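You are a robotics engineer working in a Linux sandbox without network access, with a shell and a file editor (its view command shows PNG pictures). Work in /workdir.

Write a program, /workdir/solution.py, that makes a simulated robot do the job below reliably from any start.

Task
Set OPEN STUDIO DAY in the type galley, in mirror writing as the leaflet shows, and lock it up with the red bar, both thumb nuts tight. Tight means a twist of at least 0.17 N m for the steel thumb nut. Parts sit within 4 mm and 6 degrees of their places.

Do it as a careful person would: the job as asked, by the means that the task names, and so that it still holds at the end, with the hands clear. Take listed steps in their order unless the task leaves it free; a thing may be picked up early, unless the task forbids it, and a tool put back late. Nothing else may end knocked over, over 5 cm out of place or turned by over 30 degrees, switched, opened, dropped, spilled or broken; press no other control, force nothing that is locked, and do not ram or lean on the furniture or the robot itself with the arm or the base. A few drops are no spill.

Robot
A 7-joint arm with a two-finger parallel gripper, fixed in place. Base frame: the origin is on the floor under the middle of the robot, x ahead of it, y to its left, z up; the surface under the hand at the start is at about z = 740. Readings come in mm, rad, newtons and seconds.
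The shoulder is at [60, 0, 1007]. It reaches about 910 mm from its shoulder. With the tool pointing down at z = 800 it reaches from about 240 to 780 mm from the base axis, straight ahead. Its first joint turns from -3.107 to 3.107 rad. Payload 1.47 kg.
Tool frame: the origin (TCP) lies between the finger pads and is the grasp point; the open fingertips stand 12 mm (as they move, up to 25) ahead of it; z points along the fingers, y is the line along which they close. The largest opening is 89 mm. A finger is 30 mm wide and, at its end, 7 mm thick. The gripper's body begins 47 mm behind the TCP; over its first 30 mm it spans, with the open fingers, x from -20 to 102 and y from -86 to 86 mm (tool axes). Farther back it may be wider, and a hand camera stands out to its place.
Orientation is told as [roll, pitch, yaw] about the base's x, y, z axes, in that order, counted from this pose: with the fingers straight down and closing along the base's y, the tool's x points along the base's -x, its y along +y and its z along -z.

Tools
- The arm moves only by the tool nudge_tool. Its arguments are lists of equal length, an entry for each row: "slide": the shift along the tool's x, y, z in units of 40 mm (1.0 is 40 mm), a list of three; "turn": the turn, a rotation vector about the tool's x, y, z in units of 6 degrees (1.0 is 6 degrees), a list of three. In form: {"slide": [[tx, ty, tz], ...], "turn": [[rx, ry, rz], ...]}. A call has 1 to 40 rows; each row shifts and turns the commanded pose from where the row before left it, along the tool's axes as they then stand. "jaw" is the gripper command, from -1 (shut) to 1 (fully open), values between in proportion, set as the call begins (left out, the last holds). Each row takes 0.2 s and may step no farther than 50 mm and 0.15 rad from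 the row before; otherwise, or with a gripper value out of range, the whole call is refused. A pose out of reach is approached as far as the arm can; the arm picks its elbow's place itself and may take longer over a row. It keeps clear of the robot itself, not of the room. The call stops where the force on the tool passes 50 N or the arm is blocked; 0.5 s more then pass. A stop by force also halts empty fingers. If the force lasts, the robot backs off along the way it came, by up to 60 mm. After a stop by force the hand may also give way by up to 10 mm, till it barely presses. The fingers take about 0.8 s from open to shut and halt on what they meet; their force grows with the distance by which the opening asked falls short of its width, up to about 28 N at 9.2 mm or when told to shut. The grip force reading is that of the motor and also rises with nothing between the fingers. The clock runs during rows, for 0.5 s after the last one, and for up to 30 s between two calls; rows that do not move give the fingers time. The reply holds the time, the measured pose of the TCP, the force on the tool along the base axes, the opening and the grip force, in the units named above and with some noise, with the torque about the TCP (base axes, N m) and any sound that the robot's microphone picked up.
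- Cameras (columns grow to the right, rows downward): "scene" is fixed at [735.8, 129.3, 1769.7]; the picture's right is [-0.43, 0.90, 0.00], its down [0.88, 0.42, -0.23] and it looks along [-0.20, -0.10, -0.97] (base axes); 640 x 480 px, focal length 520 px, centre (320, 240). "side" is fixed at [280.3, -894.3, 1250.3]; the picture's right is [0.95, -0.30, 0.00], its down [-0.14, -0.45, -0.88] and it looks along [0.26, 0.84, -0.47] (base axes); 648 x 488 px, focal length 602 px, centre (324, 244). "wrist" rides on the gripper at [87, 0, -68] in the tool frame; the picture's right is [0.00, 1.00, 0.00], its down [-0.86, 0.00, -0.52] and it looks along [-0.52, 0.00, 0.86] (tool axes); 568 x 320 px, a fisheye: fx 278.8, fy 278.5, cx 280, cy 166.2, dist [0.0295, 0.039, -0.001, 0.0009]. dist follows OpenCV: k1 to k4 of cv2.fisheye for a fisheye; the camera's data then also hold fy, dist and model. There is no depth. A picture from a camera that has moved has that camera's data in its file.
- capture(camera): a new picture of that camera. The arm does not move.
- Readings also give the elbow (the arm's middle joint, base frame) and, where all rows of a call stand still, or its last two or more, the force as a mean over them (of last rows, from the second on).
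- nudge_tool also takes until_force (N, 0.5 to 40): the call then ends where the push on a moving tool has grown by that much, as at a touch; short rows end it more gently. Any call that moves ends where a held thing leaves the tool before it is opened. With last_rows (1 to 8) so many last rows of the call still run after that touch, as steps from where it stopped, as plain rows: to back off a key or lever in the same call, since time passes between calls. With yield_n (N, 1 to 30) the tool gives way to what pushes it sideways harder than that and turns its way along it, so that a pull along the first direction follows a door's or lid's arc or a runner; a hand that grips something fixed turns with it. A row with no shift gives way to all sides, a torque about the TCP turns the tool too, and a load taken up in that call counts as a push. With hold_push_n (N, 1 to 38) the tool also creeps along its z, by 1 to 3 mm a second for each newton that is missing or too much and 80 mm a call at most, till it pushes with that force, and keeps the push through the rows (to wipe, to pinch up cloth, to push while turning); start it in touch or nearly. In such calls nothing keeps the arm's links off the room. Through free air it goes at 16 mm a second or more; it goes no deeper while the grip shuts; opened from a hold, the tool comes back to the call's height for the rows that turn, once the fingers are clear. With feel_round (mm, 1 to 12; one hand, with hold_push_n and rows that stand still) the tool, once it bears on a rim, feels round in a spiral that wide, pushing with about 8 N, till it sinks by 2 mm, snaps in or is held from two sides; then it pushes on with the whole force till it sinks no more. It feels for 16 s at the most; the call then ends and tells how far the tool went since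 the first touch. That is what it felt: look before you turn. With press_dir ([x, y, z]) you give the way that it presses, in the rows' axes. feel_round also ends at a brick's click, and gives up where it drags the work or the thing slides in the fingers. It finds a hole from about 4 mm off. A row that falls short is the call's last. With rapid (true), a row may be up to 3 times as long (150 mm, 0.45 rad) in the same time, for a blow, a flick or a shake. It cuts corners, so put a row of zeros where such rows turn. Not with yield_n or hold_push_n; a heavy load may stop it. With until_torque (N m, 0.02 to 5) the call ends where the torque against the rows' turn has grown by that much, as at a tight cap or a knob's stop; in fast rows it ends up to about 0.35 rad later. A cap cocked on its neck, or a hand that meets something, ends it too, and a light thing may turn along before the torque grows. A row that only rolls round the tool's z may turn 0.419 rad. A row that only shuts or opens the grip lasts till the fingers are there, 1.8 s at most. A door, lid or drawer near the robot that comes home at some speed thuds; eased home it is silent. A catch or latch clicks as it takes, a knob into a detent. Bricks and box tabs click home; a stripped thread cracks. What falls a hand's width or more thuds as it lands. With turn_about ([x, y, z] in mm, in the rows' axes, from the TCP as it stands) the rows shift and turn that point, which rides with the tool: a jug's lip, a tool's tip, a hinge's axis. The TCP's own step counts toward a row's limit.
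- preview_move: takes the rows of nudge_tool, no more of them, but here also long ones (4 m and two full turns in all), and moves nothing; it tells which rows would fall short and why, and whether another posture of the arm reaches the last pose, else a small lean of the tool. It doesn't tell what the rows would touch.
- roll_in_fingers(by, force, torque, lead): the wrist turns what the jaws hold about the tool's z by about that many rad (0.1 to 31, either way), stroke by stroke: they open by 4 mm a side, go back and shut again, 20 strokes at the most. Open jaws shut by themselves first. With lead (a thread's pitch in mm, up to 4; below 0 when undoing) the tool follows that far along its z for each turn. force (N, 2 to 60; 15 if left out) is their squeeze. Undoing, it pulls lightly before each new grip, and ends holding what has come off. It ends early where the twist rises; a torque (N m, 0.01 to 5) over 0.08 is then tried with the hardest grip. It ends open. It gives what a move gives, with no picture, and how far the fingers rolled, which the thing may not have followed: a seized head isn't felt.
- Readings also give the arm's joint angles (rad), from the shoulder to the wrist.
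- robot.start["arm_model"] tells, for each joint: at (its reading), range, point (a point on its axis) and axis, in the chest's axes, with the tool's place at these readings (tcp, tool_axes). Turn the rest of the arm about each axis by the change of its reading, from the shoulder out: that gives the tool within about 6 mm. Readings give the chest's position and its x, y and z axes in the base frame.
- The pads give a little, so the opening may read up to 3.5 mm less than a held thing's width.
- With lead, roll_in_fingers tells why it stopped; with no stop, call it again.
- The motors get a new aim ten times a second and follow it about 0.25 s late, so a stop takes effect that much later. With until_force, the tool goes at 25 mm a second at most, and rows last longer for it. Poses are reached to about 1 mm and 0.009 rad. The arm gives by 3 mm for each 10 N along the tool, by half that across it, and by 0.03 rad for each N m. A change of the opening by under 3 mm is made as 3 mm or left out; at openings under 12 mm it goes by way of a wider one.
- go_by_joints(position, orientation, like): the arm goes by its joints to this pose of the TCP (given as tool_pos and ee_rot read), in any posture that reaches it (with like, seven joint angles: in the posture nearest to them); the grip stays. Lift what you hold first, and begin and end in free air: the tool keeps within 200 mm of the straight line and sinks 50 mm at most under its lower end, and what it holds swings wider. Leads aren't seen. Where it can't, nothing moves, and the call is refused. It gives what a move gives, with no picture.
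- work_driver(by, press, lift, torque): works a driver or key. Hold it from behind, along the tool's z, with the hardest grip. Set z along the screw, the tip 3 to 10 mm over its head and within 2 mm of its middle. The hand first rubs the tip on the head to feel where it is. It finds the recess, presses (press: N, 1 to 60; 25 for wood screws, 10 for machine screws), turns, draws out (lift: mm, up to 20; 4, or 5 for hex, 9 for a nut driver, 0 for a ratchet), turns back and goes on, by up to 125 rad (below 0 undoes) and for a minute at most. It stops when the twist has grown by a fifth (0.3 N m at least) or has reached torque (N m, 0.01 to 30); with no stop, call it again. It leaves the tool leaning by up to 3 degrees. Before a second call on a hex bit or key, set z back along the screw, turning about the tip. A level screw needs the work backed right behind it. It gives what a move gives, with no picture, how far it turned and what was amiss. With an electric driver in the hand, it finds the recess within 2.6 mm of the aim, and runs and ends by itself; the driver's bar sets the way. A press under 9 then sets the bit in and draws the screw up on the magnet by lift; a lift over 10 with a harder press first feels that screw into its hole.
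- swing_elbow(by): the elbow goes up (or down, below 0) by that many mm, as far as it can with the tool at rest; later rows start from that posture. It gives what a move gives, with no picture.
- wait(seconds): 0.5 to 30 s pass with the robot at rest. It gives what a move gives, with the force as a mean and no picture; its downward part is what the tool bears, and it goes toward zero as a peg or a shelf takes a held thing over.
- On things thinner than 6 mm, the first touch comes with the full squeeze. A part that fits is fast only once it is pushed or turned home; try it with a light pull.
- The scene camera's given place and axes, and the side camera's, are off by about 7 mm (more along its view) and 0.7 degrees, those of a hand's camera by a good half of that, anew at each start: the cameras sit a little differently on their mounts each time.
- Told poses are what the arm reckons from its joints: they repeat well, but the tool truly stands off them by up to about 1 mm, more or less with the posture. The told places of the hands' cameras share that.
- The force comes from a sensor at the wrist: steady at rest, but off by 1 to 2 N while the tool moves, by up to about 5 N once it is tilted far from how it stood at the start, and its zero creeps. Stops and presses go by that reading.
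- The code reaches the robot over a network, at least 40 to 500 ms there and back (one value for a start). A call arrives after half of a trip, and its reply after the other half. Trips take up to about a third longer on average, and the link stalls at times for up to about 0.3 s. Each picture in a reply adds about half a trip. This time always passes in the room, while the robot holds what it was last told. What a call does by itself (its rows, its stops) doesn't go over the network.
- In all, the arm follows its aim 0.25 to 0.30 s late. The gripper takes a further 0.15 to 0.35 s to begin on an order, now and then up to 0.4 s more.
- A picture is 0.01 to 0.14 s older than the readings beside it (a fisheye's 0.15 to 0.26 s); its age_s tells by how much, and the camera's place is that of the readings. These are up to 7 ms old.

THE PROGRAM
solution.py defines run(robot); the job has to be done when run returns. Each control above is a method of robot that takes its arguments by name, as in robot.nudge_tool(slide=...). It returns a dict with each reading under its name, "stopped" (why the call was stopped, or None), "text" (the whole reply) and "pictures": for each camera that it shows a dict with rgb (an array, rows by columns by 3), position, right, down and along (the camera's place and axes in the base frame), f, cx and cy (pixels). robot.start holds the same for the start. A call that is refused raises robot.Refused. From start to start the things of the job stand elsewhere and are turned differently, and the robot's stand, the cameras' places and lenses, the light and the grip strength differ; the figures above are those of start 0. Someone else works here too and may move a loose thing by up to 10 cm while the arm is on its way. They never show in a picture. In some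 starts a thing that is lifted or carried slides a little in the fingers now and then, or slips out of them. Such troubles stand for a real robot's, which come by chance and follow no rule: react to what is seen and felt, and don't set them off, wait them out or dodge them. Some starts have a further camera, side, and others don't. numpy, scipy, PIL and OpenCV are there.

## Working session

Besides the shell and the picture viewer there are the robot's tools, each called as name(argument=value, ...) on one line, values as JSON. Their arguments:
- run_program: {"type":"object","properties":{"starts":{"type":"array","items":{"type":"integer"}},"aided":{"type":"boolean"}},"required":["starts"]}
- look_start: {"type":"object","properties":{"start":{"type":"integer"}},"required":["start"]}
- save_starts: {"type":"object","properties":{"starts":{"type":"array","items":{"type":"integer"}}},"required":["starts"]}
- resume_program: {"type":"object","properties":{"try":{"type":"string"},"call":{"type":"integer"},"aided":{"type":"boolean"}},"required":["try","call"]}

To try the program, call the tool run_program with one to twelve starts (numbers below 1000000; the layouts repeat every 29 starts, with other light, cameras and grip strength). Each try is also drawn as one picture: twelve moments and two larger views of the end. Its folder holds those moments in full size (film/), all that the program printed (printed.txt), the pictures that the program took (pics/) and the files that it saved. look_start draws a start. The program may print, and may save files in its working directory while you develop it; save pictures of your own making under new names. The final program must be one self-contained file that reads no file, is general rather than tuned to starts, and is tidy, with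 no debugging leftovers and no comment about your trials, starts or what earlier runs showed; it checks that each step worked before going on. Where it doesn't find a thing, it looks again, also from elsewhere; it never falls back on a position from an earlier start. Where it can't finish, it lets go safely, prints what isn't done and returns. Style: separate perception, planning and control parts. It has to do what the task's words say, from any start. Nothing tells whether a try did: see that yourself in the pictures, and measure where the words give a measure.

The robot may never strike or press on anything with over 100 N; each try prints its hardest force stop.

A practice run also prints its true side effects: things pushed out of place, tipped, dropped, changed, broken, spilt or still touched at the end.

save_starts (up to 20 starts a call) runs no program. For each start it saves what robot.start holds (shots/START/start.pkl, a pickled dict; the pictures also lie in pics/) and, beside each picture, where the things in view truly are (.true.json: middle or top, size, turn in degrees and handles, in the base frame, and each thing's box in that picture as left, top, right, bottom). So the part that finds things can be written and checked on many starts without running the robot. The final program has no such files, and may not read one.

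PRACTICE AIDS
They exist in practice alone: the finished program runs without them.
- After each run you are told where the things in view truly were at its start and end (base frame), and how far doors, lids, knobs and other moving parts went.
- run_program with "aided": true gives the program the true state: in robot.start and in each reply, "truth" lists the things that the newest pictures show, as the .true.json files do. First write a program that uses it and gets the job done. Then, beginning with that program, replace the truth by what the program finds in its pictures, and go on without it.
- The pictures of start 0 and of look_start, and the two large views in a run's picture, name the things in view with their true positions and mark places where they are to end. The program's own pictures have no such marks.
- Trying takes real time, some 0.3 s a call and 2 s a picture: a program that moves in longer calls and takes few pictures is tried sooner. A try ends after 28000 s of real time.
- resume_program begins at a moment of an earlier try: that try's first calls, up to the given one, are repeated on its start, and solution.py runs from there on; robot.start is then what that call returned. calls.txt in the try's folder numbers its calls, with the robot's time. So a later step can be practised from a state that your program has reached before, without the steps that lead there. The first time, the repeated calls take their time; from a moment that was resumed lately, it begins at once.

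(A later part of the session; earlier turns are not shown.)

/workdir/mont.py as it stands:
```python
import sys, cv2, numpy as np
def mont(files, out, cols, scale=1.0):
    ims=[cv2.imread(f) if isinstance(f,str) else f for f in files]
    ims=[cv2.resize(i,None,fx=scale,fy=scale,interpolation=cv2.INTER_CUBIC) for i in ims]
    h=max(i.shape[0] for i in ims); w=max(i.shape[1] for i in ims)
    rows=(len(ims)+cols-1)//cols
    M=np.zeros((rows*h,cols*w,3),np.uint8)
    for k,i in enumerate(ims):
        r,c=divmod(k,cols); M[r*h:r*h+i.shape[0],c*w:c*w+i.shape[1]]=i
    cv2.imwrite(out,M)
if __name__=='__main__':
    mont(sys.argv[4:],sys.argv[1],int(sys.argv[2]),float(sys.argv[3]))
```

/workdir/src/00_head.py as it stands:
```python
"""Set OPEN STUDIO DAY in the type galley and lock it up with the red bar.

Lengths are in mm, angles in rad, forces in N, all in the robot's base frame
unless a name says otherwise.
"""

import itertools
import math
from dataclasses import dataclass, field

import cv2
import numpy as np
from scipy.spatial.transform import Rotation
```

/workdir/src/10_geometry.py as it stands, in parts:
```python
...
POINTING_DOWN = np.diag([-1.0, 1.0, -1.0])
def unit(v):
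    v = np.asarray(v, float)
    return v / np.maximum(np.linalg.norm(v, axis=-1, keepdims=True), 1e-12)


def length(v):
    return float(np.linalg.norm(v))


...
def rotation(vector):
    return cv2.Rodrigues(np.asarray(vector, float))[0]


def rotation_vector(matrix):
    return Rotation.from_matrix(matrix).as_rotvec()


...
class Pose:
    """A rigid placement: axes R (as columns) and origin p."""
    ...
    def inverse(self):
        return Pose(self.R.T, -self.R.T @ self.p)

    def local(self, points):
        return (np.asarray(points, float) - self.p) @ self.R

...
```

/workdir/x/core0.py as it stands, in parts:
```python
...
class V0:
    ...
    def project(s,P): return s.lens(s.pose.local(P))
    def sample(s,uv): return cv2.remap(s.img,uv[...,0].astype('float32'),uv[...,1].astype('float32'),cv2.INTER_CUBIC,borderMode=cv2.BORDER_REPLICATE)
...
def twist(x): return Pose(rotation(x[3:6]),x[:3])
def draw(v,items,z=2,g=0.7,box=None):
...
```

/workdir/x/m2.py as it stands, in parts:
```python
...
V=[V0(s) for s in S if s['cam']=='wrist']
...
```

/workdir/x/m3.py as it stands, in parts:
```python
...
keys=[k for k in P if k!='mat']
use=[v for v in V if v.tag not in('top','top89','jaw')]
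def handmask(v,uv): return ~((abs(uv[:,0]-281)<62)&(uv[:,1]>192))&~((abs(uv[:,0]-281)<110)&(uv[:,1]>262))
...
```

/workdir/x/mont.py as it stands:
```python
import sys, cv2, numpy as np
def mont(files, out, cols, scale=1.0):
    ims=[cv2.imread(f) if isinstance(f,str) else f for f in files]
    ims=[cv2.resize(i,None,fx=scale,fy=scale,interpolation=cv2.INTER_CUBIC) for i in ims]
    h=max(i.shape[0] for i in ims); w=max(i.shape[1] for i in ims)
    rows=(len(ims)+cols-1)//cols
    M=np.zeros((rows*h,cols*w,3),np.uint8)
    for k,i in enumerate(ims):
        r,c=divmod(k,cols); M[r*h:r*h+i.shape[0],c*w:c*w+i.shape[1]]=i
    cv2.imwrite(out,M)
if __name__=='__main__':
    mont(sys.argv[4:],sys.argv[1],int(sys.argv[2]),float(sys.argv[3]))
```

View /workdir/v/a.png

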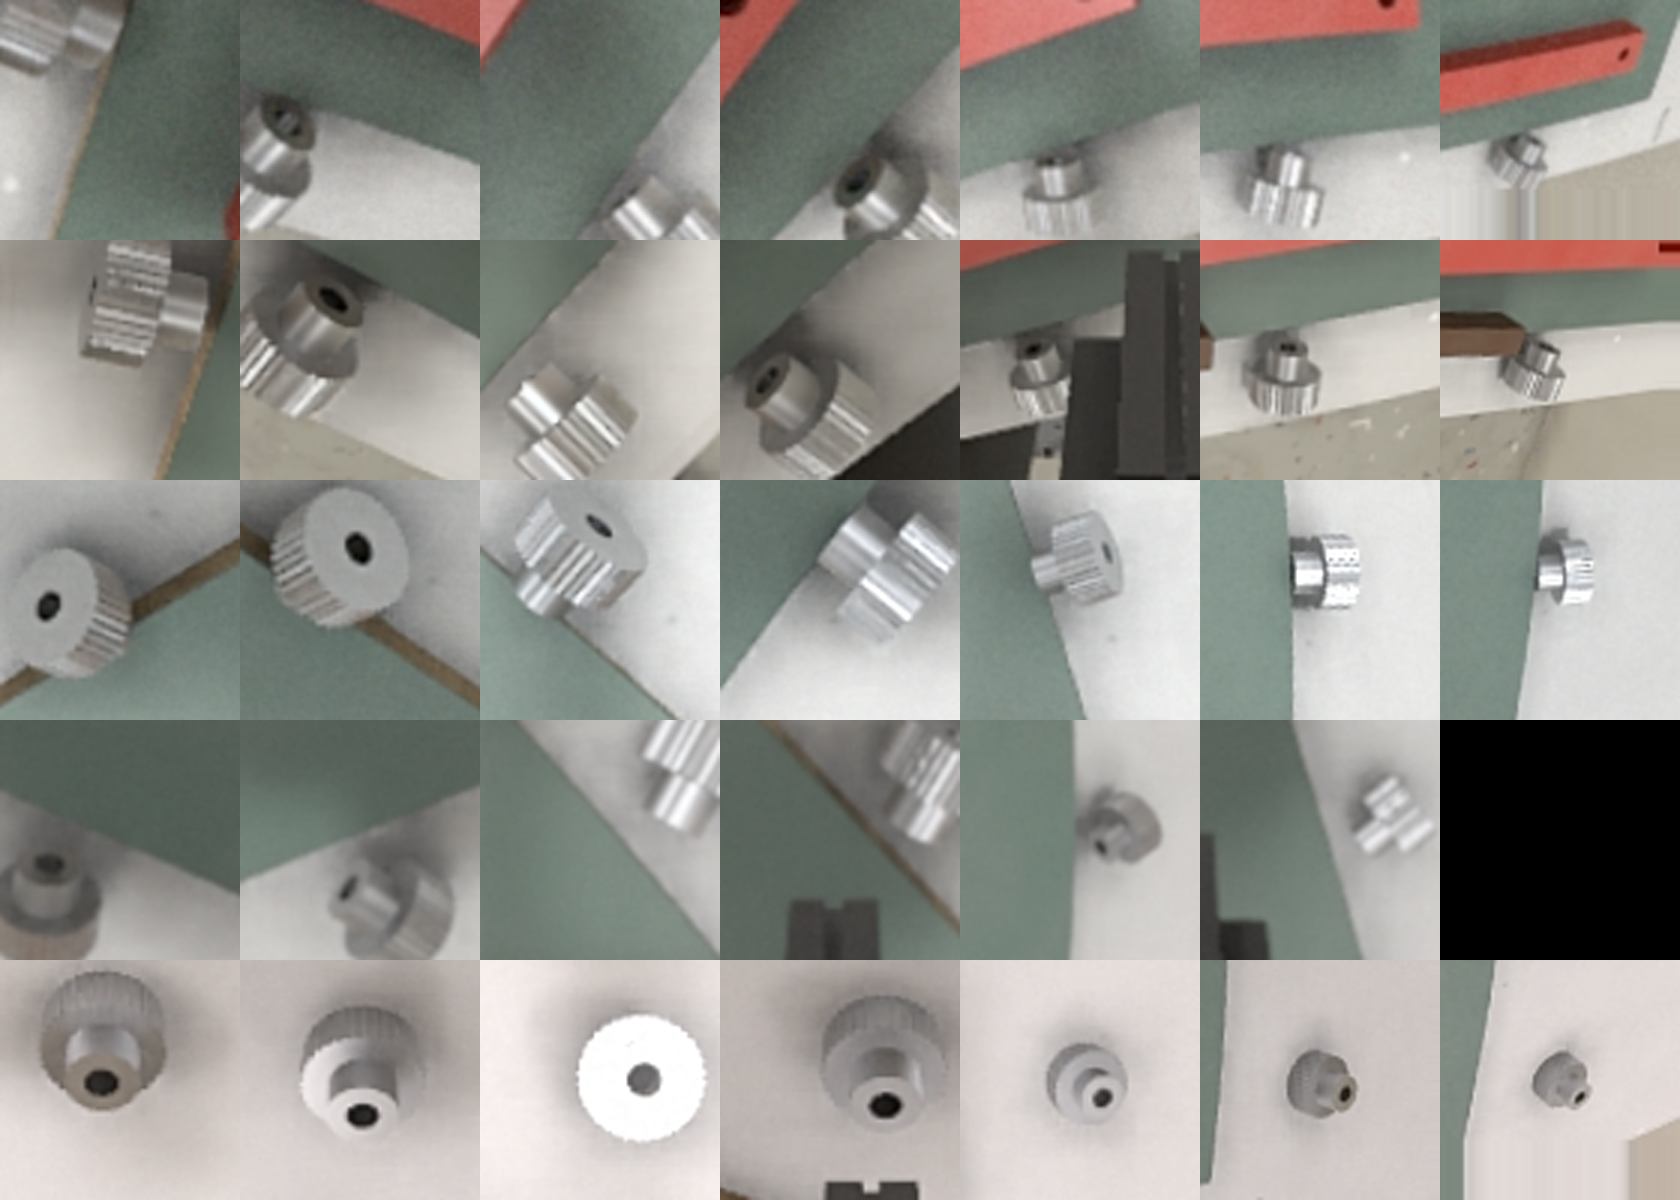

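```bash
cd /workdir/x && cat > m5.py <<'E'
from m2 import *
from scipy.optimize import minimize
P,its,x,dx=pickle.load(open('m3.pkl','rb'))
for v,d in zip(V,dx): v.mount=twist(x); v.fix=twist(d)
def leaf(u0,tilt,yaw,v0=-93): return Pose(rotation(Z*(yaw-math.pi/2))@rotation(X*tilt),[u0,v0,740])
vs=[V[i] for i in (1,7,8,9,10,11)]+[v for v in V if v.tag=='galley']
def rect(v,ps,x0,x1,y0,y1,res):
    X_,Y_=np.meshgrid(np.arange(x0,x1,res),np.arange(y1,y0,-res)); uv=v.project(ps(np.stack([X_,Y_,0*X_],-1)))
    return v.sample(uv).clip(0,255),(abs(uv-[284,150])<[280,148]).all(-1)&~((abs(uv[...,0]-281)<62)&(uv[...,1]>192))
def cost(p):
    I=[];M=[]
    for v in vs:
        im,m=rect(v,leaf(*p),-170,170,10,120,1.5); g=cv2.GaussianBlur(np.log(im.mean(2)+10),(0,0),1); g=g-cv2.GaussianBlur(g,(0,0),8); I.append(g*m);M.append(m)
    I=np.array(I); n=np.sum(M,0); return -((I.sum(0)**2-(I**2).sum(0))).sum()/((I**2).sum(0)*(n-1)).sum()
best=min(((u,t,0.) for u in range(740,830,8) for t in np.radians((45,55,65,75))),key=cost); r=minimize(lambda q:cost(q*[10,.05,.03]),np.array(best)/[10,.05,.03],method='Nelder-Mead',options=dict(initial_simplex=np.array(best)/[10,.05,.03]+np.r_[np.zeros((1,3)),np.eye(3)*.5],maxfev=120)); p=r.x*[10,.05,.03]; print(p[0],np.degrees(p[1:]),r.fun)
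ps=leaf(*p); sc=[s for s in S if s['cam']=='scene'][0]['pic']
X_,Y_=np.meshgrid(np.arange(-260,260,.5),np.arange(290,-30,-.5)); W=ps(np.stack([X_,Y_,0*X_],-1)); q=(W-sc['position'])@np.array([sc['right'],sc['down'],sc['along']]).T
a=cv2.remap(sc['rgb'],(q[...,0]/q[...,2]*sc['f']+sc['cx']).astype('float32'),(q[...,1]/q[...,2]*sc['f']+sc['cy']).astype('float32'),cv2.INTER_CUBIC)
b=rect(V[1],ps,-260,260,-30,290,.5)[0].astype('uint8')
out=[]
for im in (a,b):
    im=im[:,:,::-1].copy()
    for k in range(-250,260,50): cv2.line(im,((k+260)*2,0),((k+260)*2,999),(255,0,0) if k else (0,0,255),1); cv2.line(im,(0,(290-k)*2),(2000,(290-k)*2),(255,0,0) if k else (0,0,255),1)
    out.append(im)
out[1]=out[1][240:]
cv2.imwrite('../v/a.png',np.vstack(out))
E
time python m5.py
```

```text
781.9732075063233 [60.52  2.86] -0.9794994541680313
real	0m10.578s
user	0m10.163s
sys	0m0.574s
```

View /workdir/v/a.png

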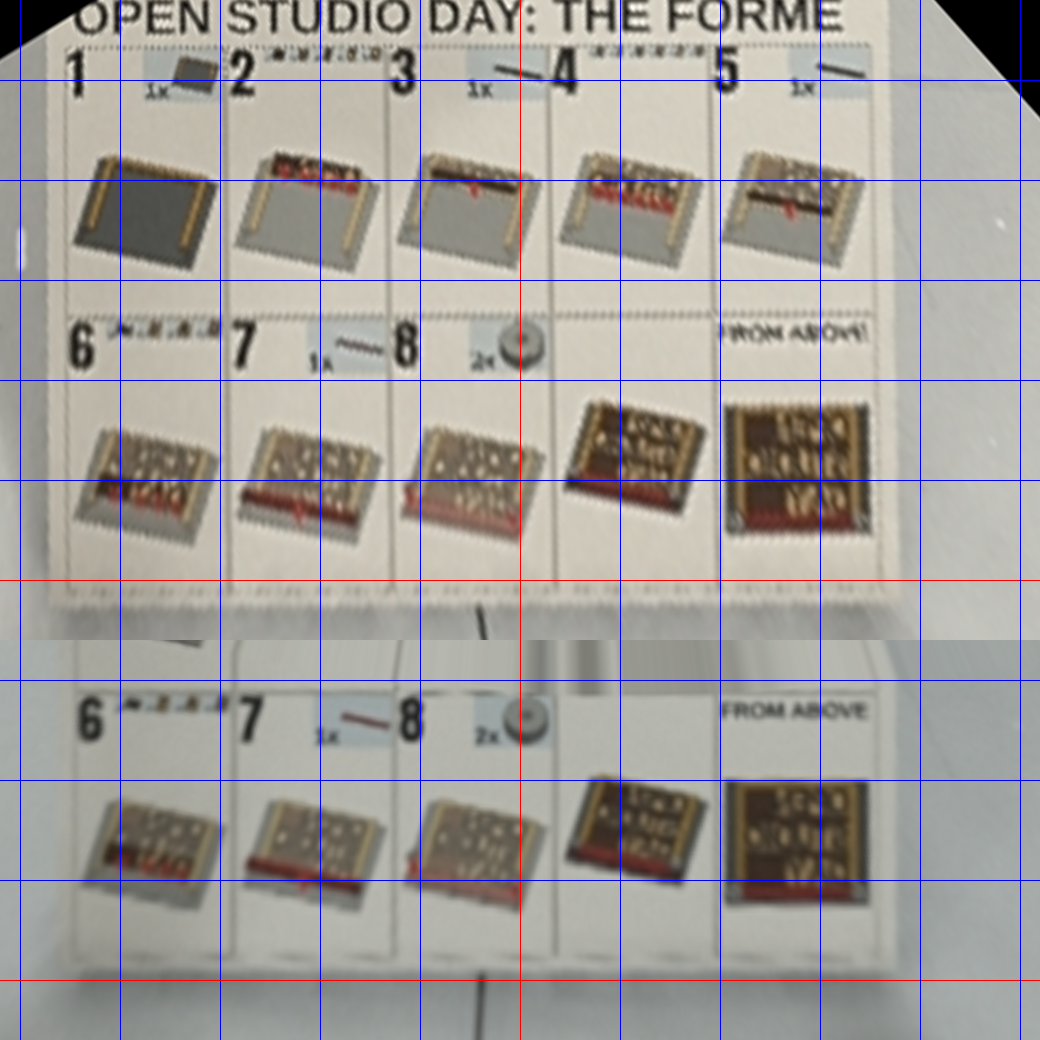

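View /workdir/start0/pics/000_side.png

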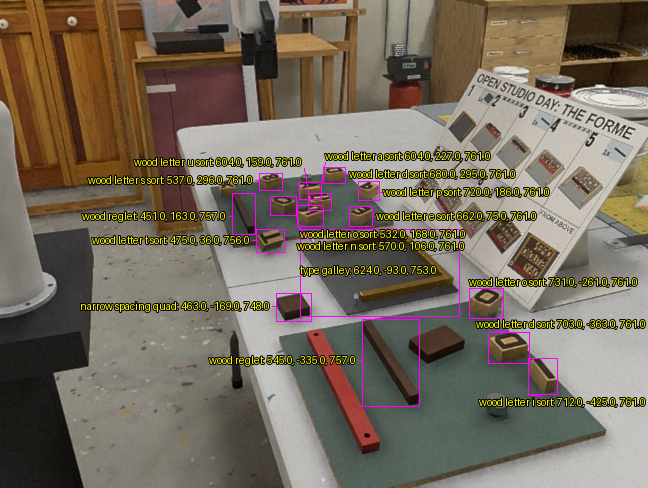

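```bash
cd /workdir
cat > src/20_solids.py <<'E'
# =============================================================================
# Solid models: what a thing looks like from any side
# =============================================================================

PLAIN, WOOD, INK, BROWN, RED, BRASS, MAT, STEEL, DARK, PAPER = MATERIALS = range(10)

EDGE = np.dtype([("point", float, 3), ("along", float, 3), ("face", float, 3), ("other", float, 3),
                 ("margin", float), ("material", int), ("weight", float)])


def edge_samples(points, face, inward, other, material, margin=0.0, weight=1.0):
    """Points on a border of a face. They show where both `face` and `other` face the eye."""
    samples = np.zeros(len(points), EDGE)
    samples["point"], samples["face"], samples["other"] = points, face, other
    samples["along"] = np.cross(face, inward)
    samples["margin"], samples["material"], samples["weight"] = margin, material, weight
    return samples


def corner_samples(points, a, b, material, crease=0.5):
    """A right-angled edge between faces a and b: as the outline of either, or as a crease."""
    return [edge_samples(points, a, -b, -b, material), edge_samples(points, b, -a, -a, material),
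            edge_samples(points, a, -b, b, PLAIN, 0.15, crease)]


def spaced(low, high, spacing):
    count = max(2, round((high - low) / spacing))
    return low + (high - low) * (np.arange(count) + 0.5) / count


def ring(count):
    angles = np.arange(count) * math.tau / count
    return np.stack([np.cos(angles), np.sin(angles), np.zeros(count)], 1)


def hole_rim(x, y, z, radius, facing):
    out = ring(14)
    return edge_samples(np.array([x, y, z]) + out * radius, facing, -out, facing, DARK, 0.25, 1.5)


class Block:
    def __init__(self, low, high, material=PLAIN):
        self.low, self.high = np.minimum(low, high) * 1.0, np.maximum(low, high) * 1.0
        self.material = material

    def edges(self, spacing):
        found, axes = [], np.eye(3)
        for i, j, k in ((0, 1, 2), (1, 2, 0), (2, 0, 1)):
            line = np.outer(spaced(self.low[i], self.high[i], spacing), axes[i])
            for a, b in itertools.product((axes[j], -axes[j]), (axes[k], -axes[k])):
                corner = np.where(a + b > 0, self.high, self.low) * np.abs(a + b)
                found += corner_samples(corner + line, a, b, self.material)
        return found

    def span(self, origin, ray):
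        """Where rays enter and leave the bounding box."""
        a, b = (self.low - origin) / ray, (self.high - origin) / ray
        near, far = np.minimum(a, b), np.maximum(a, b)
        return (np.maximum(np.maximum(near[:, 0], near[:, 1]), np.maximum(near[:, 2], 0)),
                np.minimum(np.minimum(far[:, 0], far[:, 1]), far[:, 2]))

    def trace(self, origin, ray):
        enter, leave = self.span(origin, ray)
        return np.where(enter < leave, enter, np.inf)


class Drum(Block):
    """An upright cylinder."""

    def __init__(self, x, y, radius, bottom, top, material=PLAIN):
        super().__init__([x - radius, y - radius, bottom], [x + radius, y + radius, top], material)
        self.centre, self.radius = np.array([x, y, 0.0]), radius

    def edges(self, spacing):
        found, out = [], ring(max(8, round(math.tau * self.radius / spacing)))
        for z, cap in ((self.low[2], -Z), (self.high[2], Z)):
            rim = self.centre + out * self.radius + z * Z
            found += corner_samples(rim, cap, out, self.material, crease=1.0)
        out = ring(32)
        before, after = (out @ rotation(Z * side * math.pi / 32) for side in (1, -1))
        for z in spaced(self.low[2], self.high[2], spacing):
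            side, onward = self.centre + out * self.radius + z * Z, np.cross(Z, out)
            found += [edge_samples(side, after, onward, -before, self.material),
                      edge_samples(side, before, -onward, -after, self.material)]
        return found

    def trace(self, origin, ray):
        enter, leave = self.span(origin, ray)
        flat, offset = ray[:, :2], (origin - self.centre)[..., :2]
        a, b = dot(flat, flat), dot(flat, offset)
        root = np.sqrt(np.maximum(b * b - a * (dot(offset, offset) - self.radius ** 2), 0))
        enter, leave = np.maximum(enter, (-b - root) / a), np.minimum(leave, (-b + root) / a)
        return np.where(enter < leave, enter, np.inf)


class Relief(Block):
    """A raised letter face. Its outlines run with the ink on their left."""

    CELL, CELLS = 0.25, 200

    def __init__(self, outlines, bottom, top):
        corners = np.vstack(outlines)
        super().__init__(np.r_[corners.min(0), bottom], np.r_[corners.max(0), top], INK)
        self.outlines = outlines
        self.mask = np.zeros((self.CELLS, self.CELLS), np.uint8)
        cells = [np.int32((line / self.CELL + self.CELLS / 2 - 0.5) * 16) for line in outlines]
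        cv2.fillPoly(self.mask, cells, 1, shift=4)

    def edges(self, spacing):
        found = []
        for line in self.outlines:
            line = np.c_[line, np.zeros(len(line))]
            sides = np.roll(line, -1, 0) - line
            ends = np.cumsum(np.linalg.norm(sides, axis=1))
            at = spaced(0, ends[-1], spacing)
            side = np.searchsorted(ends, at)
            way = unit(sides[side])
            points, out = (line + sides)[side] - way * (ends[side] - at)[:, None], np.cross(way, Z)
            found += [edge_samples(points + self.high[2] * Z, Z, -out, -out, INK),
                      edge_samples(points + self.low[2] * Z, out, Z, Z, INK)]
        return found

    def trace(self, origin, ray):
        enter, leave = self.span(origin, ray)
        hit, inside = np.full(len(enter), np.inf), np.nonzero(enter < leave)[0]
        origin = np.broadcast_to(origin, ray.shape)[inside, :2]
        for share in (0.98, 0.66, 0.33, 0.02):
            depth = enter[inside] + (leave - enter)[inside] * share
            cell = np.int32((origin + ray[inside, :2] * depth[:, None]) / self.CELL + self.CELLS / 2)
            hit[inside] = np.where(self.mask[cell[:, 1], cell[:, 0]], depth, hit[inside])
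        return hit


class Shape:
    """A rigid thing made of solids, with extra edges such as the rims of holes."""

    def __init__(self, name, solids, marks=(), spacing=3.5):
        self.name, self.solids, self.marks, self.spacing = name, solids, marks, spacing
        self.material = solids[0].material
        self.low = np.min([solid.low for solid in solids], 0)
        self.high = np.max([solid.high for solid in solids], 0)
        self.size = self.high - self.low
        self.corners = np.array(list(itertools.product(*zip(self.low, self.high))))
        self.radius = float(np.linalg.norm(self.corners, axis=1).max())

    @functools.cached_property
    def edges(self):
        outlines = [edge for solid in self.solids for edge in solid.edges(self.spacing)]
        return np.concatenate([*outlines, *self.marks])

    @functools.cached_property
    def probes(self):
        """Points spread over the telling parts of the surface: places, normals and materials."""
        origins, rays = [], []
        for i, j, k in ((0, 1, 2), (1, 2, 0), (2, 0, 1)):
            grid = np.meshgrid(*(spaced(self.low[n], self.high[n], 1.2 * self.spacing) for n in (j, k)))
            for start, way in ((self.low[i] - 1, 1), (self.high[i] + 1, -1)):
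                origin = np.zeros((grid[0].size, 3))
                origin[:, i], origin[:, j], origin[:, k] = start, grid[0].ravel(), grid[1].ravel()
                origins.append(origin)
                rays.append(np.tile(np.eye(3)[i] * way, (len(origin), 1)))
        origins, rays = np.vstack(origins), np.vstack(rays)
        depth, material = self.trace(origins, rays)
        hit = material != PLAIN
        return origins[hit] + rays[hit] * depth[hit, None], -rays[hit], material[hit]

    def trace(self, origin, ray):
        """Distance to the first hit and its material, for rays in the thing's own axes."""
        depth, material, ray = np.inf, PLAIN, ray + 1e-9
        for solid in self.solids:
            hit = solid.trace(origin, ray)
            material = np.where(hit < depth, solid.material, material)
            depth = np.minimum(depth, hit)
        return depth, material


E
cat > src/25_things.py <<'E'
# =============================================================================
# The things of the job
# =============================================================================

LETTER_LENGTH, LETTER_HEIGHT, RELIEF_DEPTH = 40.0, 23.0, 3.0
LETTER_WIDTHS = {"O": 31.9, "P": 26.6, "E": 24.1, "N": 33.0, "S": 28.0, "T": 25.7, "U": 29.0,
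                 "D": 30.0, "I": 14.0, "A": 33.9, "Y": 30.7}

# The mirrored faces as outlines of corners (x, y), or (x, y, radius) where they are rounded.
GLYPHS = {
    "O": [[(13.8, -17.8, 10.4), (13.8, 17.8, 10.4), (-13.8, 17.8, 10.4), (-13.8, -17.8, 10.4)],
          [(7.5, 11.4, 4), (7.5, -11.4, 4), (-7.5, -11.4, 4), (-7.5, 11.4, 4)]],
    "P": [[(11.3, -17.8), (11.3, 17.8), (-11.3, 17.8, 10.4), (-11.3, -5, 10.4), (5, -5), (5, -17.8)],
          [(5, 11.4), (5, 1.3), (-5, 1.3, 4), (-5, 11.4, 4)]],
    "E": [[(10, -17.8), (10, 17.8), (-10, 17.8), (-10, 11.4), (3.7, 11.4), (3.7, 3.2), (-6.3, 3.2),
           (-6.3, -3.2), (3.7, -3.2), (3.7, -11.4), (-10, -11.4), (-10, -17.8)]],
    "N": [[(14.3, -17.8), (14.3, 17.8), (6, 17.8), (-7.6, -5), (-7.6, 17.8), (-14.3, 17.8),
           (-14.3, -17.8), (-6, -17.8), (7.6, 5), (7.6, -17.8)]],
    "S": [[(11.9, -7.6), (5.6, -7.6), (5.6, -11.4, 3.7), (-5.6, -11.4, 4), (-5.6, -3.2, 4),
           (11.9, -3.2, 10.4), (11.9, 17.8, 10.4), (-11.9, 17.8, 10.1), (-11.9, 7.6), (-5.6, 7.6),
           (-5.6, 11.4, 3.7), (5.6, 11.4, 4), (5.6, 3.2, 4), (-11.9, 3.2, 10.4),
           (-11.9, -17.8, 10.4), (11.9, -17.8, 10.1)]],
    "T": [[(3.2, -17.8), (3.2, 11.4), (10.7, 11.4), (10.7, 17.8), (-10.7, 17.8), (-10.7, 11.4),
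           (-3.2, 11.4), (-3.2, -17.8)]],
    "U": [[(12.5, -17.8, 10.4), (12.5, 17.8), (6.2, 17.8), (6.2, -11.4, 4), (-6.2, -11.4, 4),
           (-6.2, 17.8), (-12.5, 17.8), (-12.5, -17.8, 10.4)]],
    "D": [[(12.9, -17.8), (12.9, 17.8), (-12.9, 17.8, 10.4), (-12.9, -17.8, 10.4)],
          [(6.6, 11.4), (6.6, -11.4), (-6.6, -11.4, 4), (-6.6, 11.4, 4)]],
    "I": [[(3.7, -17.8), (3.7, 17.8), (-3.7, 17.8), (-3.7, -17.8)]],
    "A": [[(14.8, -17.8), (4.3, 17.8), (-4.3, 17.8), (-14.8, -17.8), (-8.5, -17.8), (-6.4, -10.7),
           (6.4, -10.7), (8.5, -17.8)], [(0, 10), (4.7, -5.2), (-4.7, -5.2)]],
    "Y": [[(3.2, -17.8), (3.2, -2.9), (13.2, 17.8), (6.2, 17.8), (0, 4.2), (-6.2, 17.8),
           (-13.2, 17.8), (-3.2, -2.9), (-3.2, -17.8)]],
}

# The galley's frame lies on its bed: x to the right wall, y to the head wall.
BED_THICKNESS, WALL_HEIGHT, INNER_HALF_WIDTH, HEAD_WALL = 5.0, 12.6, 80.5, 83.0
STUD_X, STUD_Y, STUD_HEIGHT = 95.0, -74.0, 21.0
NUT_RADIUS, NUT_HEIGHT, NUT_HEAD = 12.4, 19.6, 11.0
MAT_THICKNESS = 9.0
LEAFLET_LEAN = math.radians(60)


def outline(corners):
    points = []
    for i, (x, y, *radius) in enumerate(corners):
        if not radius:
            points.append((x, y))
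            continue
        back, on = (unit(np.subtract(corners[j % len(corners)][:2], (x, y))) for j in (i - 1, i + 1))
        points += [(x, y) + radius[0] * (back * (1 - math.sin(turn)) + on * (1 - math.cos(turn)))
                   for turn in np.linspace(0, math.pi / 2, 7)]
    return np.array(points, float)


def letter(name):
    half = np.array([LETTER_WIDTHS[name], LETTER_LENGTH, LETTER_HEIGHT]) / 2
    face = Relief([outline(line) for line in GLYPHS[name]], half[2] - RELIEF_DEPTH, half[2])
    return Shape(name, [Block(-half, half - RELIEF_DEPTH * Z, WOOD), face])


def block(name, size, material, marks=(), spacing=4.0):
    return Shape(name, [Block(np.divide(size, -2), np.divide(size, 2), material)], marks, spacing)


def thumb_nut():
    top = NUT_HEIGHT / 2
    solids = [Drum(0, 0, NUT_RADIUS, top - NUT_HEAD, top, STEEL), Drum(0, 0, 6.8, -top, top - NUT_HEAD, STEEL)]
    return Shape("nut", solids, [hole_rim(0, 0, top, 3.0, Z), hole_rim(0, 0, -top, 3.0, -Z)], 2.5)


def type_galley():
    solids = [Block([-92.2, HEAD_WALL, 0], [92.2, 94.4, WALL_HEIGHT], BRASS),
              Block([-110, -94.1, -BED_THICKNESS], [110, 94.1, 0])]
    for side in (1, -1):
        solids += [Block([side * INNER_HALF_WIDTH, -62, 0], [side * 92.2, HEAD_WALL, WALL_HEIGHT], BRASS),
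                   Drum(side * STUD_X, STUD_Y, 2.3, 0, STUD_HEIGHT)]
    return Shape("galley", solids, spacing=6.0)


def leaflet():
    """The card with its two rows of five pictures; its frame lies on the middle of its foot."""
    solids = [Block([-210, 0, -1], [210, 297, 0], PAPER)]
    solids += [Block([x - 30, y - 25, 0], [x + 30, y + 25, 0.1], DARK)
               for x in np.linspace(-161, 161, 5) for y in (65, 195)]
    return Shape("leaflet", solids, spacing=10.0)


LETTERS = [letter(name) for name in GLYPHS]
NARROW_QUAD = block("narrow quad", (42.0, LETTER_LENGTH, 15.5), BROWN)
WIDE_QUAD = block("wide quad", (63.1, LETTER_LENGTH, 15.5), BROWN)
REGLET = block("reglet", (157.9, 12.5, 15.5), BROWN)
BAR = block("red bar", (213.8, 20.0, 13.6), RED,
            [hole_rim(x, 0, z * 6.8, 3.45, Z * z) for x in (STUD_X, -STUD_X) for z in (1, -1)], 5.0)
NUT, GALLEY, LEAFLET = thumb_nut(), type_galley(), leaflet()
BOARD = block("mat", (280.0, 315.0, MAT_THICKNESS), MAT, spacing=14.0)
SHAPES = {shape.name: shape for shape in (*LETTERS, NARROW_QUAD, WIDE_QUAD, REGLET, BAR, NUT)}

# The forme from the head down; each line runs from the right wall to the left one.
FORME = [[*"OPEN", "narrow quad"], ["reglet"], [*"STUDIO"], ["reglet"], [*"DAY", "wide quad"]]
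STOCK = [*itertools.chain(*FORME), "red bar", "nut", "nut"]
READS_BOTH_WAYS = {*"OSNI", "narrow quad", "wide quad", "reglet", "red bar", "nut"}

FULL_OPENING, FINGER_WIDTH, FINGER_THICKNESS = 89.0, 30.0, 7.0
CAMERA_ON_TOOL = Pose(np.array([Y, [-0.8562, 0, -0.5168], [-0.5168, 0, 0.8562]]).T, [87, 0, -68])


def fingertip(opening):
    """How far the fingertips stand ahead of the TCP; the fingers swing on 55 mm links."""
    return math.sqrt(55 ** 2 - (opening / 2 - 8.5) ** 2) - 29.7


@functools.cache
def hand(opening):
    """The hand in the tool frame: the two fingertips come first."""
    tip, inner, half = fingertip(opening), opening / 2, FINGER_WIDTH / 2
    solids = [Block([-across, side * inner, tip - back], [across, side * (inner + out), tip - front], DARK)
              for across, out, front, back in ((half, FINGER_THICKNESS, 0, 22), (half, 14, 22, 50),
                                               (20, 26, 44, 100), (20, 44, 54, 100))
              for side in (1, -1)]
    solids += [Block([-20, -45, -80], [40, 45, -47]), Block([-42, -55, -170], [42, 55, -77]),
               Block([-65, -25, -135], [-35, 25, -80]), Block([40, -22, -95], [104, 22, -47])]
    return Shape("hand", solids, spacing=2.0)


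E
python - <<'E'
s=open('/workdir/src/10_geometry.py').read()
s=s.replace('''def length(v):''','''def dot(a, b):
    return np.einsum("...i,...i->...", a, b)


def length(v):''')
open('/workdir/src/10_geometry.py','w').write(s)
s=open('/workdir/src/00_head.py').read()
s=s.replace("import itertools","import functools\nimport itertools").replace("from scipy.spatial","from scipy.optimize import linear_sum_assignment\nfrom scipy.spatial")
open('/workdir/src/00_head.py','w').write(s)
E
cd x; cat > q.py <<'E'
from core0 import *
exec(open('../src/25_things.py').read())
S=pickle.load(open('../data/d0.pkl','rb')); x=pickle.load(open('m3.pkl','rb'))[2]
ims=[]
for s in [S[76]]+S[91:95]:
    v=V0(s); v.mount=twist(x); o=s['o']; T=Pose(Rotation.from_euler('xyz',o['ee_rot']).as_matrix()@POINTING_DOWN,o['tool_pos'])
    c=T.inverse()@v.told; print(c.p,c.R.round(4).ravel(),o['gripper_width'])
    sh=Shape('h',hand(o['gripper_width']).solids[:8],spacing=2)
    ims.append(draw(v,[(sh,T)],z=3,g=.45)[480:,200:1500])
mont([ims[0][:,:],ims[1],ims[3]],'../v/a.png',1,1)
# white balance per picture
for k in (0,1,2,4,19,20,21,24,26,28):
    S=pickle.load(open(f'../data/d{k}.pkl','rb')); r=[]
    for s in S[:13]:
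        if s['cam']!='wrist': continue
        im=s['pic']['rgb'].reshape(-1,3).astype(float); m=(im.max(1)<245)&(im.min(1)>np.percentile(im.min(1),70))
        r.append(np.median(np.log(im[m][:,[0,2]]/im[m][:,1:2]),0) if m.sum() else [9,9])
    print(k,np.array(r).T.round(2),S[0]['pic']['f'],S[0]['pic']['cx'],S[0]['pic']['cy'])
E
python q.py
```

```text
[ 87.47   1.46 -66.72] [ 0.   -0.86 -0.52  1.    0.    0.   -0.   -0.52  0.86] 0.0
[ 85.34   0.69 -67.53] [-0.   -0.86 -0.52  1.   -0.   -0.    0.   -0.52  0.86] 88.7
[ 85.34   0.79 -67.53] [-0.   -0.86 -0.52  1.   -0.   -0.    0.   -0.52  0.86] 59.6
[ 85.34   0.79 -67.53] [-0.   -0.86 -0.52  1.   -0.   -0.    0.   -0.52  0.86] 39.6
[ 85.34   0.79 -67.53] [-0.   -0.86 -0.52  1.   -0.   -0.    0.   -0.52  0.86] 19.6
0 [[-0.03 -0.03 -0.03 -0.03 -0.03 -0.03 -0.03 -0.03 -0.03 -0.03 -0.03 -0.03]
 [-0.01 -0.02 -0.01 -0.01 -0.01 -0.01 -0.01 -0.02 -0.02 -0.02 -0.01 -0.01]] 278.8 280.0 166.2
1 [[-0.01 -0.01 -0.01 -0.01 -0.01 -0.01 -0.01 -0.01 -0.01 -0.01 -0.01 -0.01]
 [ 0.    0.    0.    0.    0.    0.    0.    0.    0.    0.    0.    0.  ]] 278.8 280.0 166.2
2 [[ 0.01  0.01  0.01  0.02  0.01  0.02  0.02  0.01  0.01  0.02  0.01  0.01]
 [-0.03 -0.03 -0.03 -0.03 -0.02 -0.03 -0.03 -0.03 -0.03 -0.03 -0.03 -0.03]] 278.8 280.0 166.2
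4 [[ 0.02  0.02  0.02  0.02  0.02  0.02  0.02  0.02  0.03  0.03  0.02  0.02]
 [-0.05 -0.05 -0.05 -0.05 -0.04 -0.04 -0.05 -0.05 -0.05 -0.05 -0.05 -0.05]] 278.8 280.0 166.2
19 [[-0.01 -0.01 -0.01 -0.01 -0.01 -0.01 -0.01 -0.01 -0.01 -0.01 -0.01 -0.01]
 [-0.01 -0.01 -0.01 -0.01 -0.01 -0.01 -0.01 -0.01 -0.01 -0.02 -0.01 -0.01]] 278.8 280.0 166.2
20 [[-0.   -0.   -0.    0.   -0.01 -0.   -0.   -0.    0.    0.    0.   -0.  ]
 [-0.   -0.   -0.01 -0.01  0.   -0.   -0.   -0.   -0.01 -0.01 -0.01 -0.  ]] 278.8 280.0 166.2
21 [[ 0.06  0.07  0.07  0.07  0.06  0.07  0.07  0.06  0.07  0.07  0.07  0.07]
 [-0.03 -0.03 -0.03 -0.03 -0.03 -0.03 -0.03 -0.02 -0.03 -0.03 -0.03 -0.03]] 278.8 280.0 166.2
24 [[ 0.02  0.02  0.02  0.02  0.02  0.02  0.02  0.02  0.02  0.02  0.02  0.02]
 [-0.02 -0.02 -0.02 -0.02 -0.02 -0.02 -0.02 -0.02 -0.02 -0.02 -0.02 -0.02]] 278.8 280.0 166.2
26 [[-0.06 -0.06 -0.06 -0.06 -0.06 -0.06 -0.06 -0.06 -0.06 -0.06 -0.06 -0.06]
 [-0.02 -0.02  0.   -0.01 -0.01 -0.02 -0.02 -0.02 -0.02 -0.02 -0.01  0.  ]] 278.8 280.0 166.2
28 [[ 0.05  0.05  0.05  0.05  0.05  0.05  0.05  0.05  0.05  0.05  0.05  0.04]
 [-0.02 -0.02 -0.02 -0.02 -0.02 -0.02 -0.02 -0.02 -0.02 -0.02 -0.02 -0.01]] 278.8 280.0 166.2
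```

View /workdir/v/a.png

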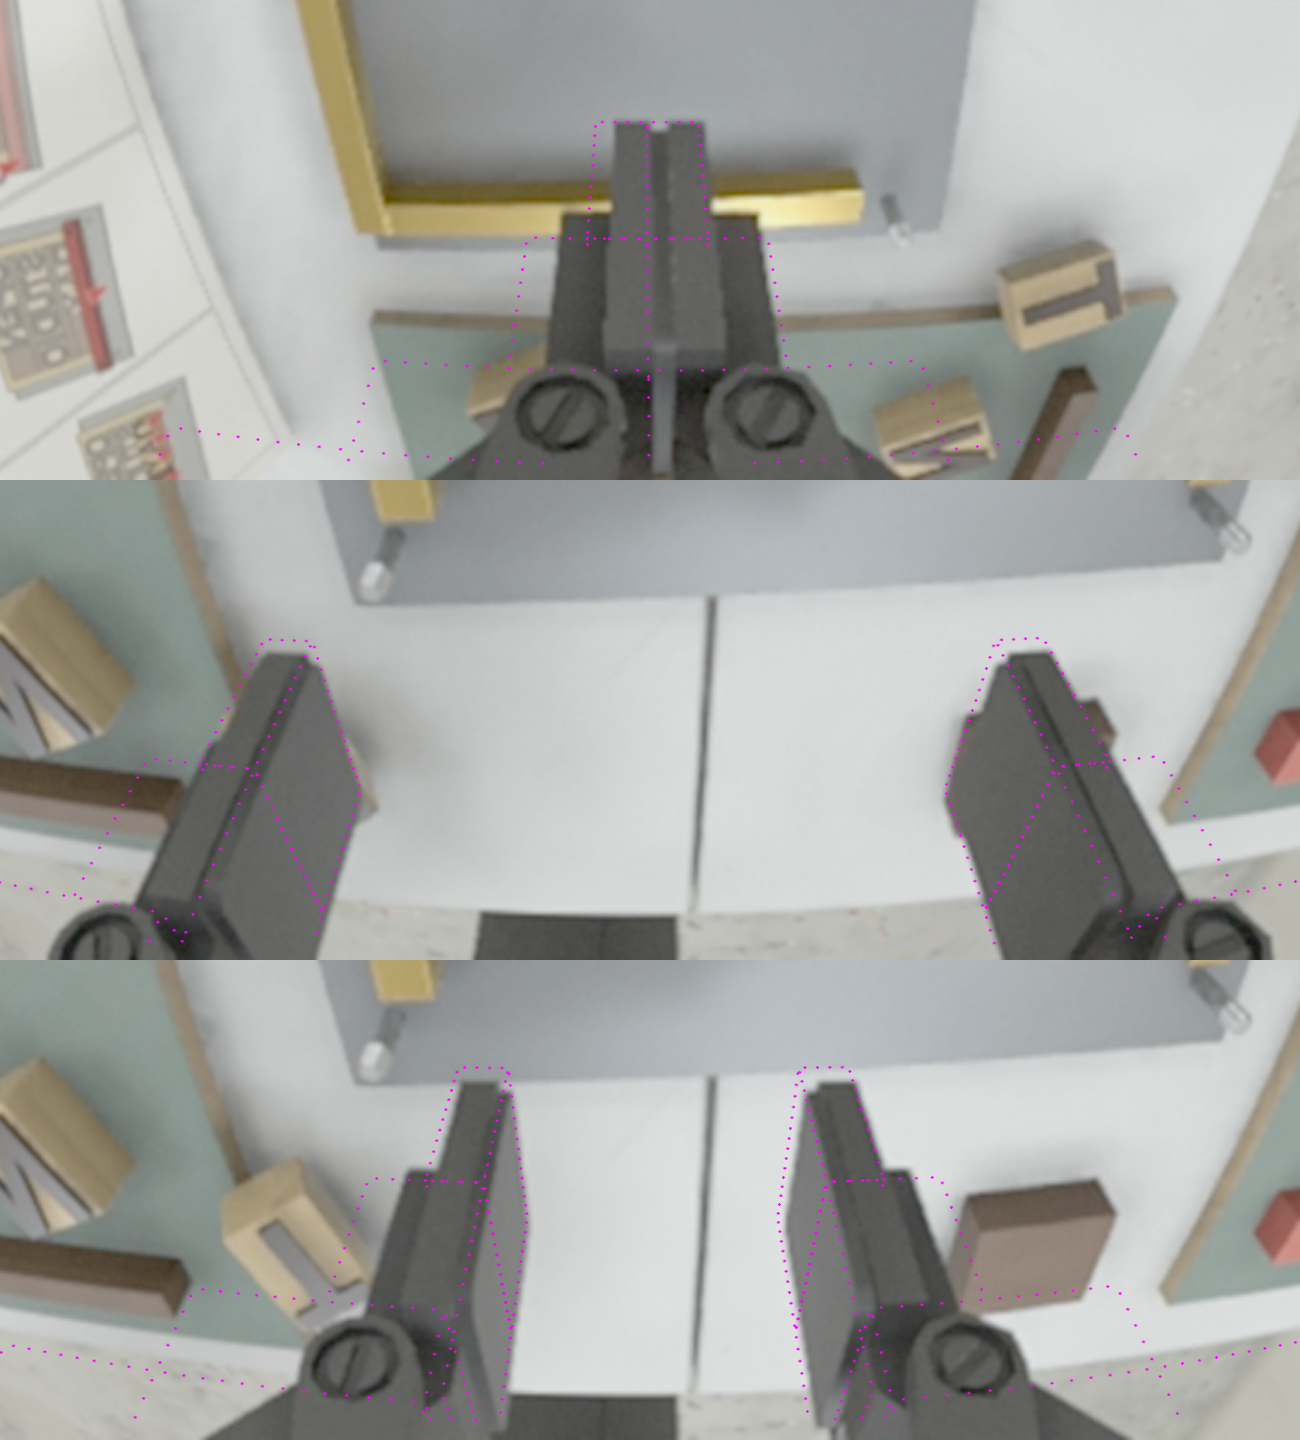

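```bash
cd /workdir/x; cat > q.py <<'E'
from core0 import *
np.set_printoptions(precision=2)
for k in (0,1):
  S=pickle.load(open(f'../data/d{k}.pkl','rb'))
  for i,s in enumerate(S):
    if s['cam']!='wrist' or (k==0 and 16<i<86): continue
    v=V0(s); o=s['o']; T=Pose(Rotation.from_euler('xyz',o['ee_rot']).as_matrix()@POINTING_DOWN,o['tool_pos'])
    c=T.inverse()@v.told; print(i,s['tag'][:6],c.p,np.degrees(rotation_vector(c.R@np.array([Y,[-0.8562,0,-0.5168],[-0.5168,0,0.8562]]))),o['tool_pos'],o['ee_rot'],s['pic'].get('age_s'))
for k in range(4):
    o=pickle.load(open(f'../shots/{k}/start.pkl','rb')); p=o['pictures']['wrist']; T=Pose(Rotation.from_euler('xyz',o['ee_rot']).as_matrix()@POINTING_DOWN,o['tool_pos']); print(T.local(p['position']),p['right'],p['down'],p['position'])
E
python q.py
```

```text
0 top89 [ 85.5    0.52 -68.25] [-0.06 -0.08  0.13] [619.7, -93.3, 1118.9] [0.0, 0.449, 3.142] 0.206
1 top [ 85.41   0.52 -68.3 ] [-0.06 -0.09  0.13] [619.8, -93.3, 1118.8] [0.0, 0.449, 3.142] 0.215
3 survey [ 85.26   0.79 -67.68] [ 0.02 -0.1   0.04] [500.6, -482.0, 908.3] [-0.002, 0.199, 2.824] 0.205
4 survey [ 85.15   1.25 -67.85] [-0.01 -0.06  0.09] [499.4, -287.0, 908.5] [-0.002, 0.197, 2.981] 0.191
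5 survey [ 85.6    0.41 -67.82] [-0.02 -0.05  0.05] [498.7, -92.8, 908.2] [0.0, 0.199, -3.14] 0.209
6 survey [ 84.85   0.7  -67.96] [ 0.05 -0.02  0.08] [499.0, 101.6, 908.1] [0.005, 0.199, -2.981] 0.222
7 survey [ 85.1    0.51 -67.7 ] [0.   0.01 0.16] [499.9, 296.1, 908.0] [0.005, 0.202, -2.817] 0.208
8 survey [ 84.84  -0.12 -67.88] [ 0.02 -0.05  0.07] [689.4, 291.6, 900.5] [-0.002, 0.349, -2.819] 0.21
9 survey [ 85.21  -0.11 -67.62] [-0.05 -0.    0.11] [686.8, 98.5, 901.1] [0.0, 0.351, -2.979] 0.213
10 survey [ 85.11   0.03 -67.86] [-0.   -0.12 -0.  ] [686.4, -93.9, 900.6] [0.002, 0.353, -3.14] 0.215
11 survey [ 85.04   0.02 -68.02] [-0.05 -0.06 -0.01] [687.5, -286.3, 901.4] [0.003, 0.349, 2.986] 0.208
12 survey [ 85.38   0.8  -67.73] [-0.   -0.05  0.07] [704.1, -482.8, 895.0] [0.005, 0.503, 2.824] 0.209
13 wood l [ 85.88   1.36 -67.32] [-0.02 -0.1   0.09] [521.7, 312.2, 827.7] [0.003, 0.002, 2.302] 0.216
14 wood l [ 85.48  -0.27 -67.82] [-0.04 -0.02  0.17] [481.4, 260.4, 825.7] [-0.002, 0.195, -2.583] 0.205
15 wood l [ 86.89  -1.93 -67.3 ] [-0.06  0.    0.1 ] [545.5, 273.3, 827.6] [-0.002, 0.0, -1.187] 0.201
16 wood l [ 86.4   -1.64 -67.13] [-0.03  0.03  0.03] [685.9, 271.4, 827.4] [-0.002, -0.005, -1.297] 0.213
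86 galley [ 86.2   -1.39 -67.48] [ 0.05 -0.04  0.14] [625.3, -99.0, 879.6] [0.0, 0.107, -1.572] 0.206
87 galley [ 86.19  -1.09 -67.38] [ 0.02 -0.03  0.15] [540.2, -35.3, 832.6] [0.0, 0.107, -1.572] 0.211
88 galley [ 86.7   -1.55 -67.53] [ 0.05 -0.01  0.04] [548.9, -206.2, 832.5] [0.0, 0.107, -1.574] 0.22
89 galley [ 86.04  -1.35 -67.25] [0.02 0.01 0.12] [708.8, -197.1, 832.5] [0.0, 0.1, -1.574] 0.222
90 galley [ 86.06  -1.05 -67.45] [0.   0.01 0.14] [700.2, -28.1, 832.9] [0.0, 0.1, -1.574] 0.189
91 jaw [ 85.34   0.69 -67.53] [ 0.02 -0.07  0.12] [560.4, -59.8, 830.4] [-0.003, 0.002, 3.138] 0.203
92 jaw [ 85.34   0.79 -67.53] [ 0.02 -0.07  0.12] [560.4, -59.8, 830.4] [-0.003, 0.002, 3.138] 0.211
93 jaw [ 85.34   0.79 -67.53] [ 0.02 -0.07  0.12] [560.4, -59.8, 830.4] [-0.003, 0.002, 3.138] 0.209
94 jaw [ 85.34   0.79 -67.53] [ 0.02 -0.07  0.12] [560.4, -59.8, 830.4] [-0.003, 0.002, 3.138] 0.194
0 top89 [ 87.64   0.42 -67.17] [0.09 0.1  0.03] [479.7, -160.0, 1118.9] [-0.003, 0.448, 3.14] 0.196
1 top [ 87.64   0.42 -67.17] [0.09 0.09 0.03] [479.8, -160.0, 1118.8] [-0.003, 0.448, 3.14] 0.212
3 survey [ 87.95  -0.16 -67.85] [ 0.01  0.   -0.03] [360.2, -549.1, 907.7] [-0.005, 0.199, 2.824] 0.192
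4 survey [ 87.96  -0.07 -67.55] [ 0.05 -0.08 -0.02] [359.0, -354.3, 908.2] [-0.001, 0.203, 2.981] 0.219
5 survey [ 87.5    0.45 -67.83] [0.03 0.1  0.04] [358.7, -160.2, 908.1] [-0.002, 0.195, 3.14] 0.199
6 survey [ 87.68   0.79 -67.4 ] [0.09 0.03 0.05] [358.6, 34.3, 907.9] [0.002, 0.203, -2.984] 0.203
7 survey [ 87.36   0.86 -67.71] [ 0.07  0.14 -0.03] [360.0, 229.0, 907.7] [0.0, 0.197, -2.821] 0.197
8 survey [ 86.98   0.62 -67.4 ] [0.08 0.02 0.03] [549.2, 224.2, 899.9] [0.0, 0.351, -2.82] 0.216
9 survey [ 87.57   0.54 -67.32] [0.04 0.06 0.02] [534.2, 29.8, 910.8] [-0.001, 0.199, -2.981] 0.219
10 survey [ 87.45   0.04 -67.16] [ 0.07  0.06 -0.02] [546.4, -161.2, 900.9] [0.002, 0.347, 3.14] 0.209
11 survey [ 87.85  -0.14 -67.29] [ 0.1  -0.03  0.04] [547.5, -353.3, 900.8] [0.002, 0.346, 2.981] 0.216
12 survey [ 87.58  -0.18 -67.54] [ 0.03  0.07 -0.04] [549.5, -545.2, 901.8] [0.005, 0.347, 2.825] 0.212
13 wood l [ 87.35  -0.74 -67.72] [ 0.14 -0.1  -0.01] [682.5, 112.7, 845.3] [0.002, -0.293, 1.927] 0.216
14 wood l [ 87.35   0.79 -67.4 ] [ 0.08  0.02 -0.02] [690.9, 116.9, 830.9] [0.005, -0.153, -2.96] 0.213
15 wood l [ 87.71   0.61 -67.24] [ 0.02 -0.05 -0.  ] [618.1, 102.9, 839.3] [0.003, 0.201, -2.96] 0.209
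16 wood l [ 86.18   0.68 -67.38] [-0.17  0.08 -0.13] [681.4, 116.0, 844.9] [-0.002, -0.299, -1.557] 0.201
17 wood l [ 85.59   0.01 -67.3 ] [-0.04 -0.1   0.03] [678.9, 114.4, 845.4] [0.0, -0.3, -0.157] 0.211
18 nut [ 86.05   1.2  -67.56] [-0.08  0.02 -0.  ] [383.6, -420.6, 842.5] [-0.005, -0.302, -1.256] 0.213
19 nut [ 87.45   0.1  -68.29] [-0.03  0.09 -0.05] [386.3, -421.0, 842.4] [0.0, -0.299, -2.655] 0.22
20 nut [ 87.52  -0.6  -67.16] [ 0.11 -0.04  0.04] [345.3, -371.0, 836.9] [0.002, 0.204, 2.231] 0.207
21 nut [ 87.49  -0.42 -68.09] [ 0.03 -0.05 -0.01] [386.5, -423.1, 842.9] [0.005, -0.298, 2.223] 0.201
22 nut [ 86.33  -1.34 -67.42] [-0.07 -0.16 -0.06] [383.8, -423.7, 843.1] [0.0, -0.3, 0.829] 0.218
23 galley [ 87.08  -0.97 -67.4 ] [ 0.03 -0.15  0.  ] [486.4, -156.7, 888.3] [-0.005, 0.103, 1.249] 0.212
24 galley [ 87.55   0.07 -67.62] [ 0.08  0.02 -0.02] [481.6, -159.2, 888.0] [0.007, 0.101, 2.82] 0.198
25 galley [ 86.44   1.35 -67.63] [-0.07  0.02 -0.03] [484.3, -164.2, 888.4] [-0.002, 0.096, -1.889] 0.215
[ 87.97  -0.52 -67.31] [ 0.  1. -0.] [ 0.86 -0.    0.52] [ 372.2  -17.2 1139.7]
[ 85.47  -0.56 -67.77] [-0.  1. -0.] [0.86 0.   0.52] [ 323.   -14.7 1156.7]
[ 85.8   -1.22 -67.4 ] [0. 1. 0.] [ 0.86 -0.01  0.52] [ 384.4  252.5 1071.9]
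[ 87.2   1.3 -67.6] [-0.  1.  0.] [ 0.86 -0.    0.52] [ 244.8 -308.2 1143.1]
```

```bash
cd /workdir/x; sed -e "s/^use=\[v for v in V if/CAM=Pose(Rotation.from_matrix(np.array([Y,[-0.8562,0,-0.5168],[-0.5168,0,0.8562]]).T).as_matrix(),[87,0,-68])\nfor v in V: v.told=Pose(Rotation.from_euler('xyz',v.o['ee_rot']).as_matrix()@POINTING_DOWN,v.o['tool_pos'])@CAM\nfor it_ in items: it_[1]=it_[1].shifted([1,.4,0])\nuse=[v for v in V if/" -e "s/'m3.pkl'/'m3b.pkl'/" m3.py > m3b.py; python m3b.py | tail -22 | cut -c1-1200; cat > q.py <<'E'
from core0 import *
exec(open('../src/25_things.py').read())
S=pickle.load(open('../data/d0.pkl','rb')); x=pickle.load(open('m3.pkl','rb'))[2]
ims=[]
for s in [S[76]]+S[91:95]:
    v=V0(s); v.mount=twist(x); o=s['o']; T=v.told@CAMERA_ON_TOOL.inverse()
    sh=Shape('h',hand(o['gripper_width']).solids[:4],spacing=2)
    ims.append(draw(v,[(sh,T)],z=3,g=.45)[540:900,200:1500])
mont([ims[0][:,:],ims[1],ims[3]],'../v/a.png',1,1)
E
python q.py
```

```text
Traceback (most recent call last):
  File "/workdir/x/m3b.py", line 27, in <module>
    Q=dict(P);Q[k]+=0.1; s2=B(Q); D[k]={n:(s2[n].edges['point']-sh[n].edges['point'])/0.1 for n in sh}
                                           ^^^^^^^^^^^
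  File "<string>", line 148, in edges
  File "<string>", line 49, in edges
  File "/workdir/x/m3b.py", line 9, in spaced2
    else: c=CNT[mode[1]]; mode[1]+=1
            ~~~^^^^^^^^^
IndexError: list index out of range
```

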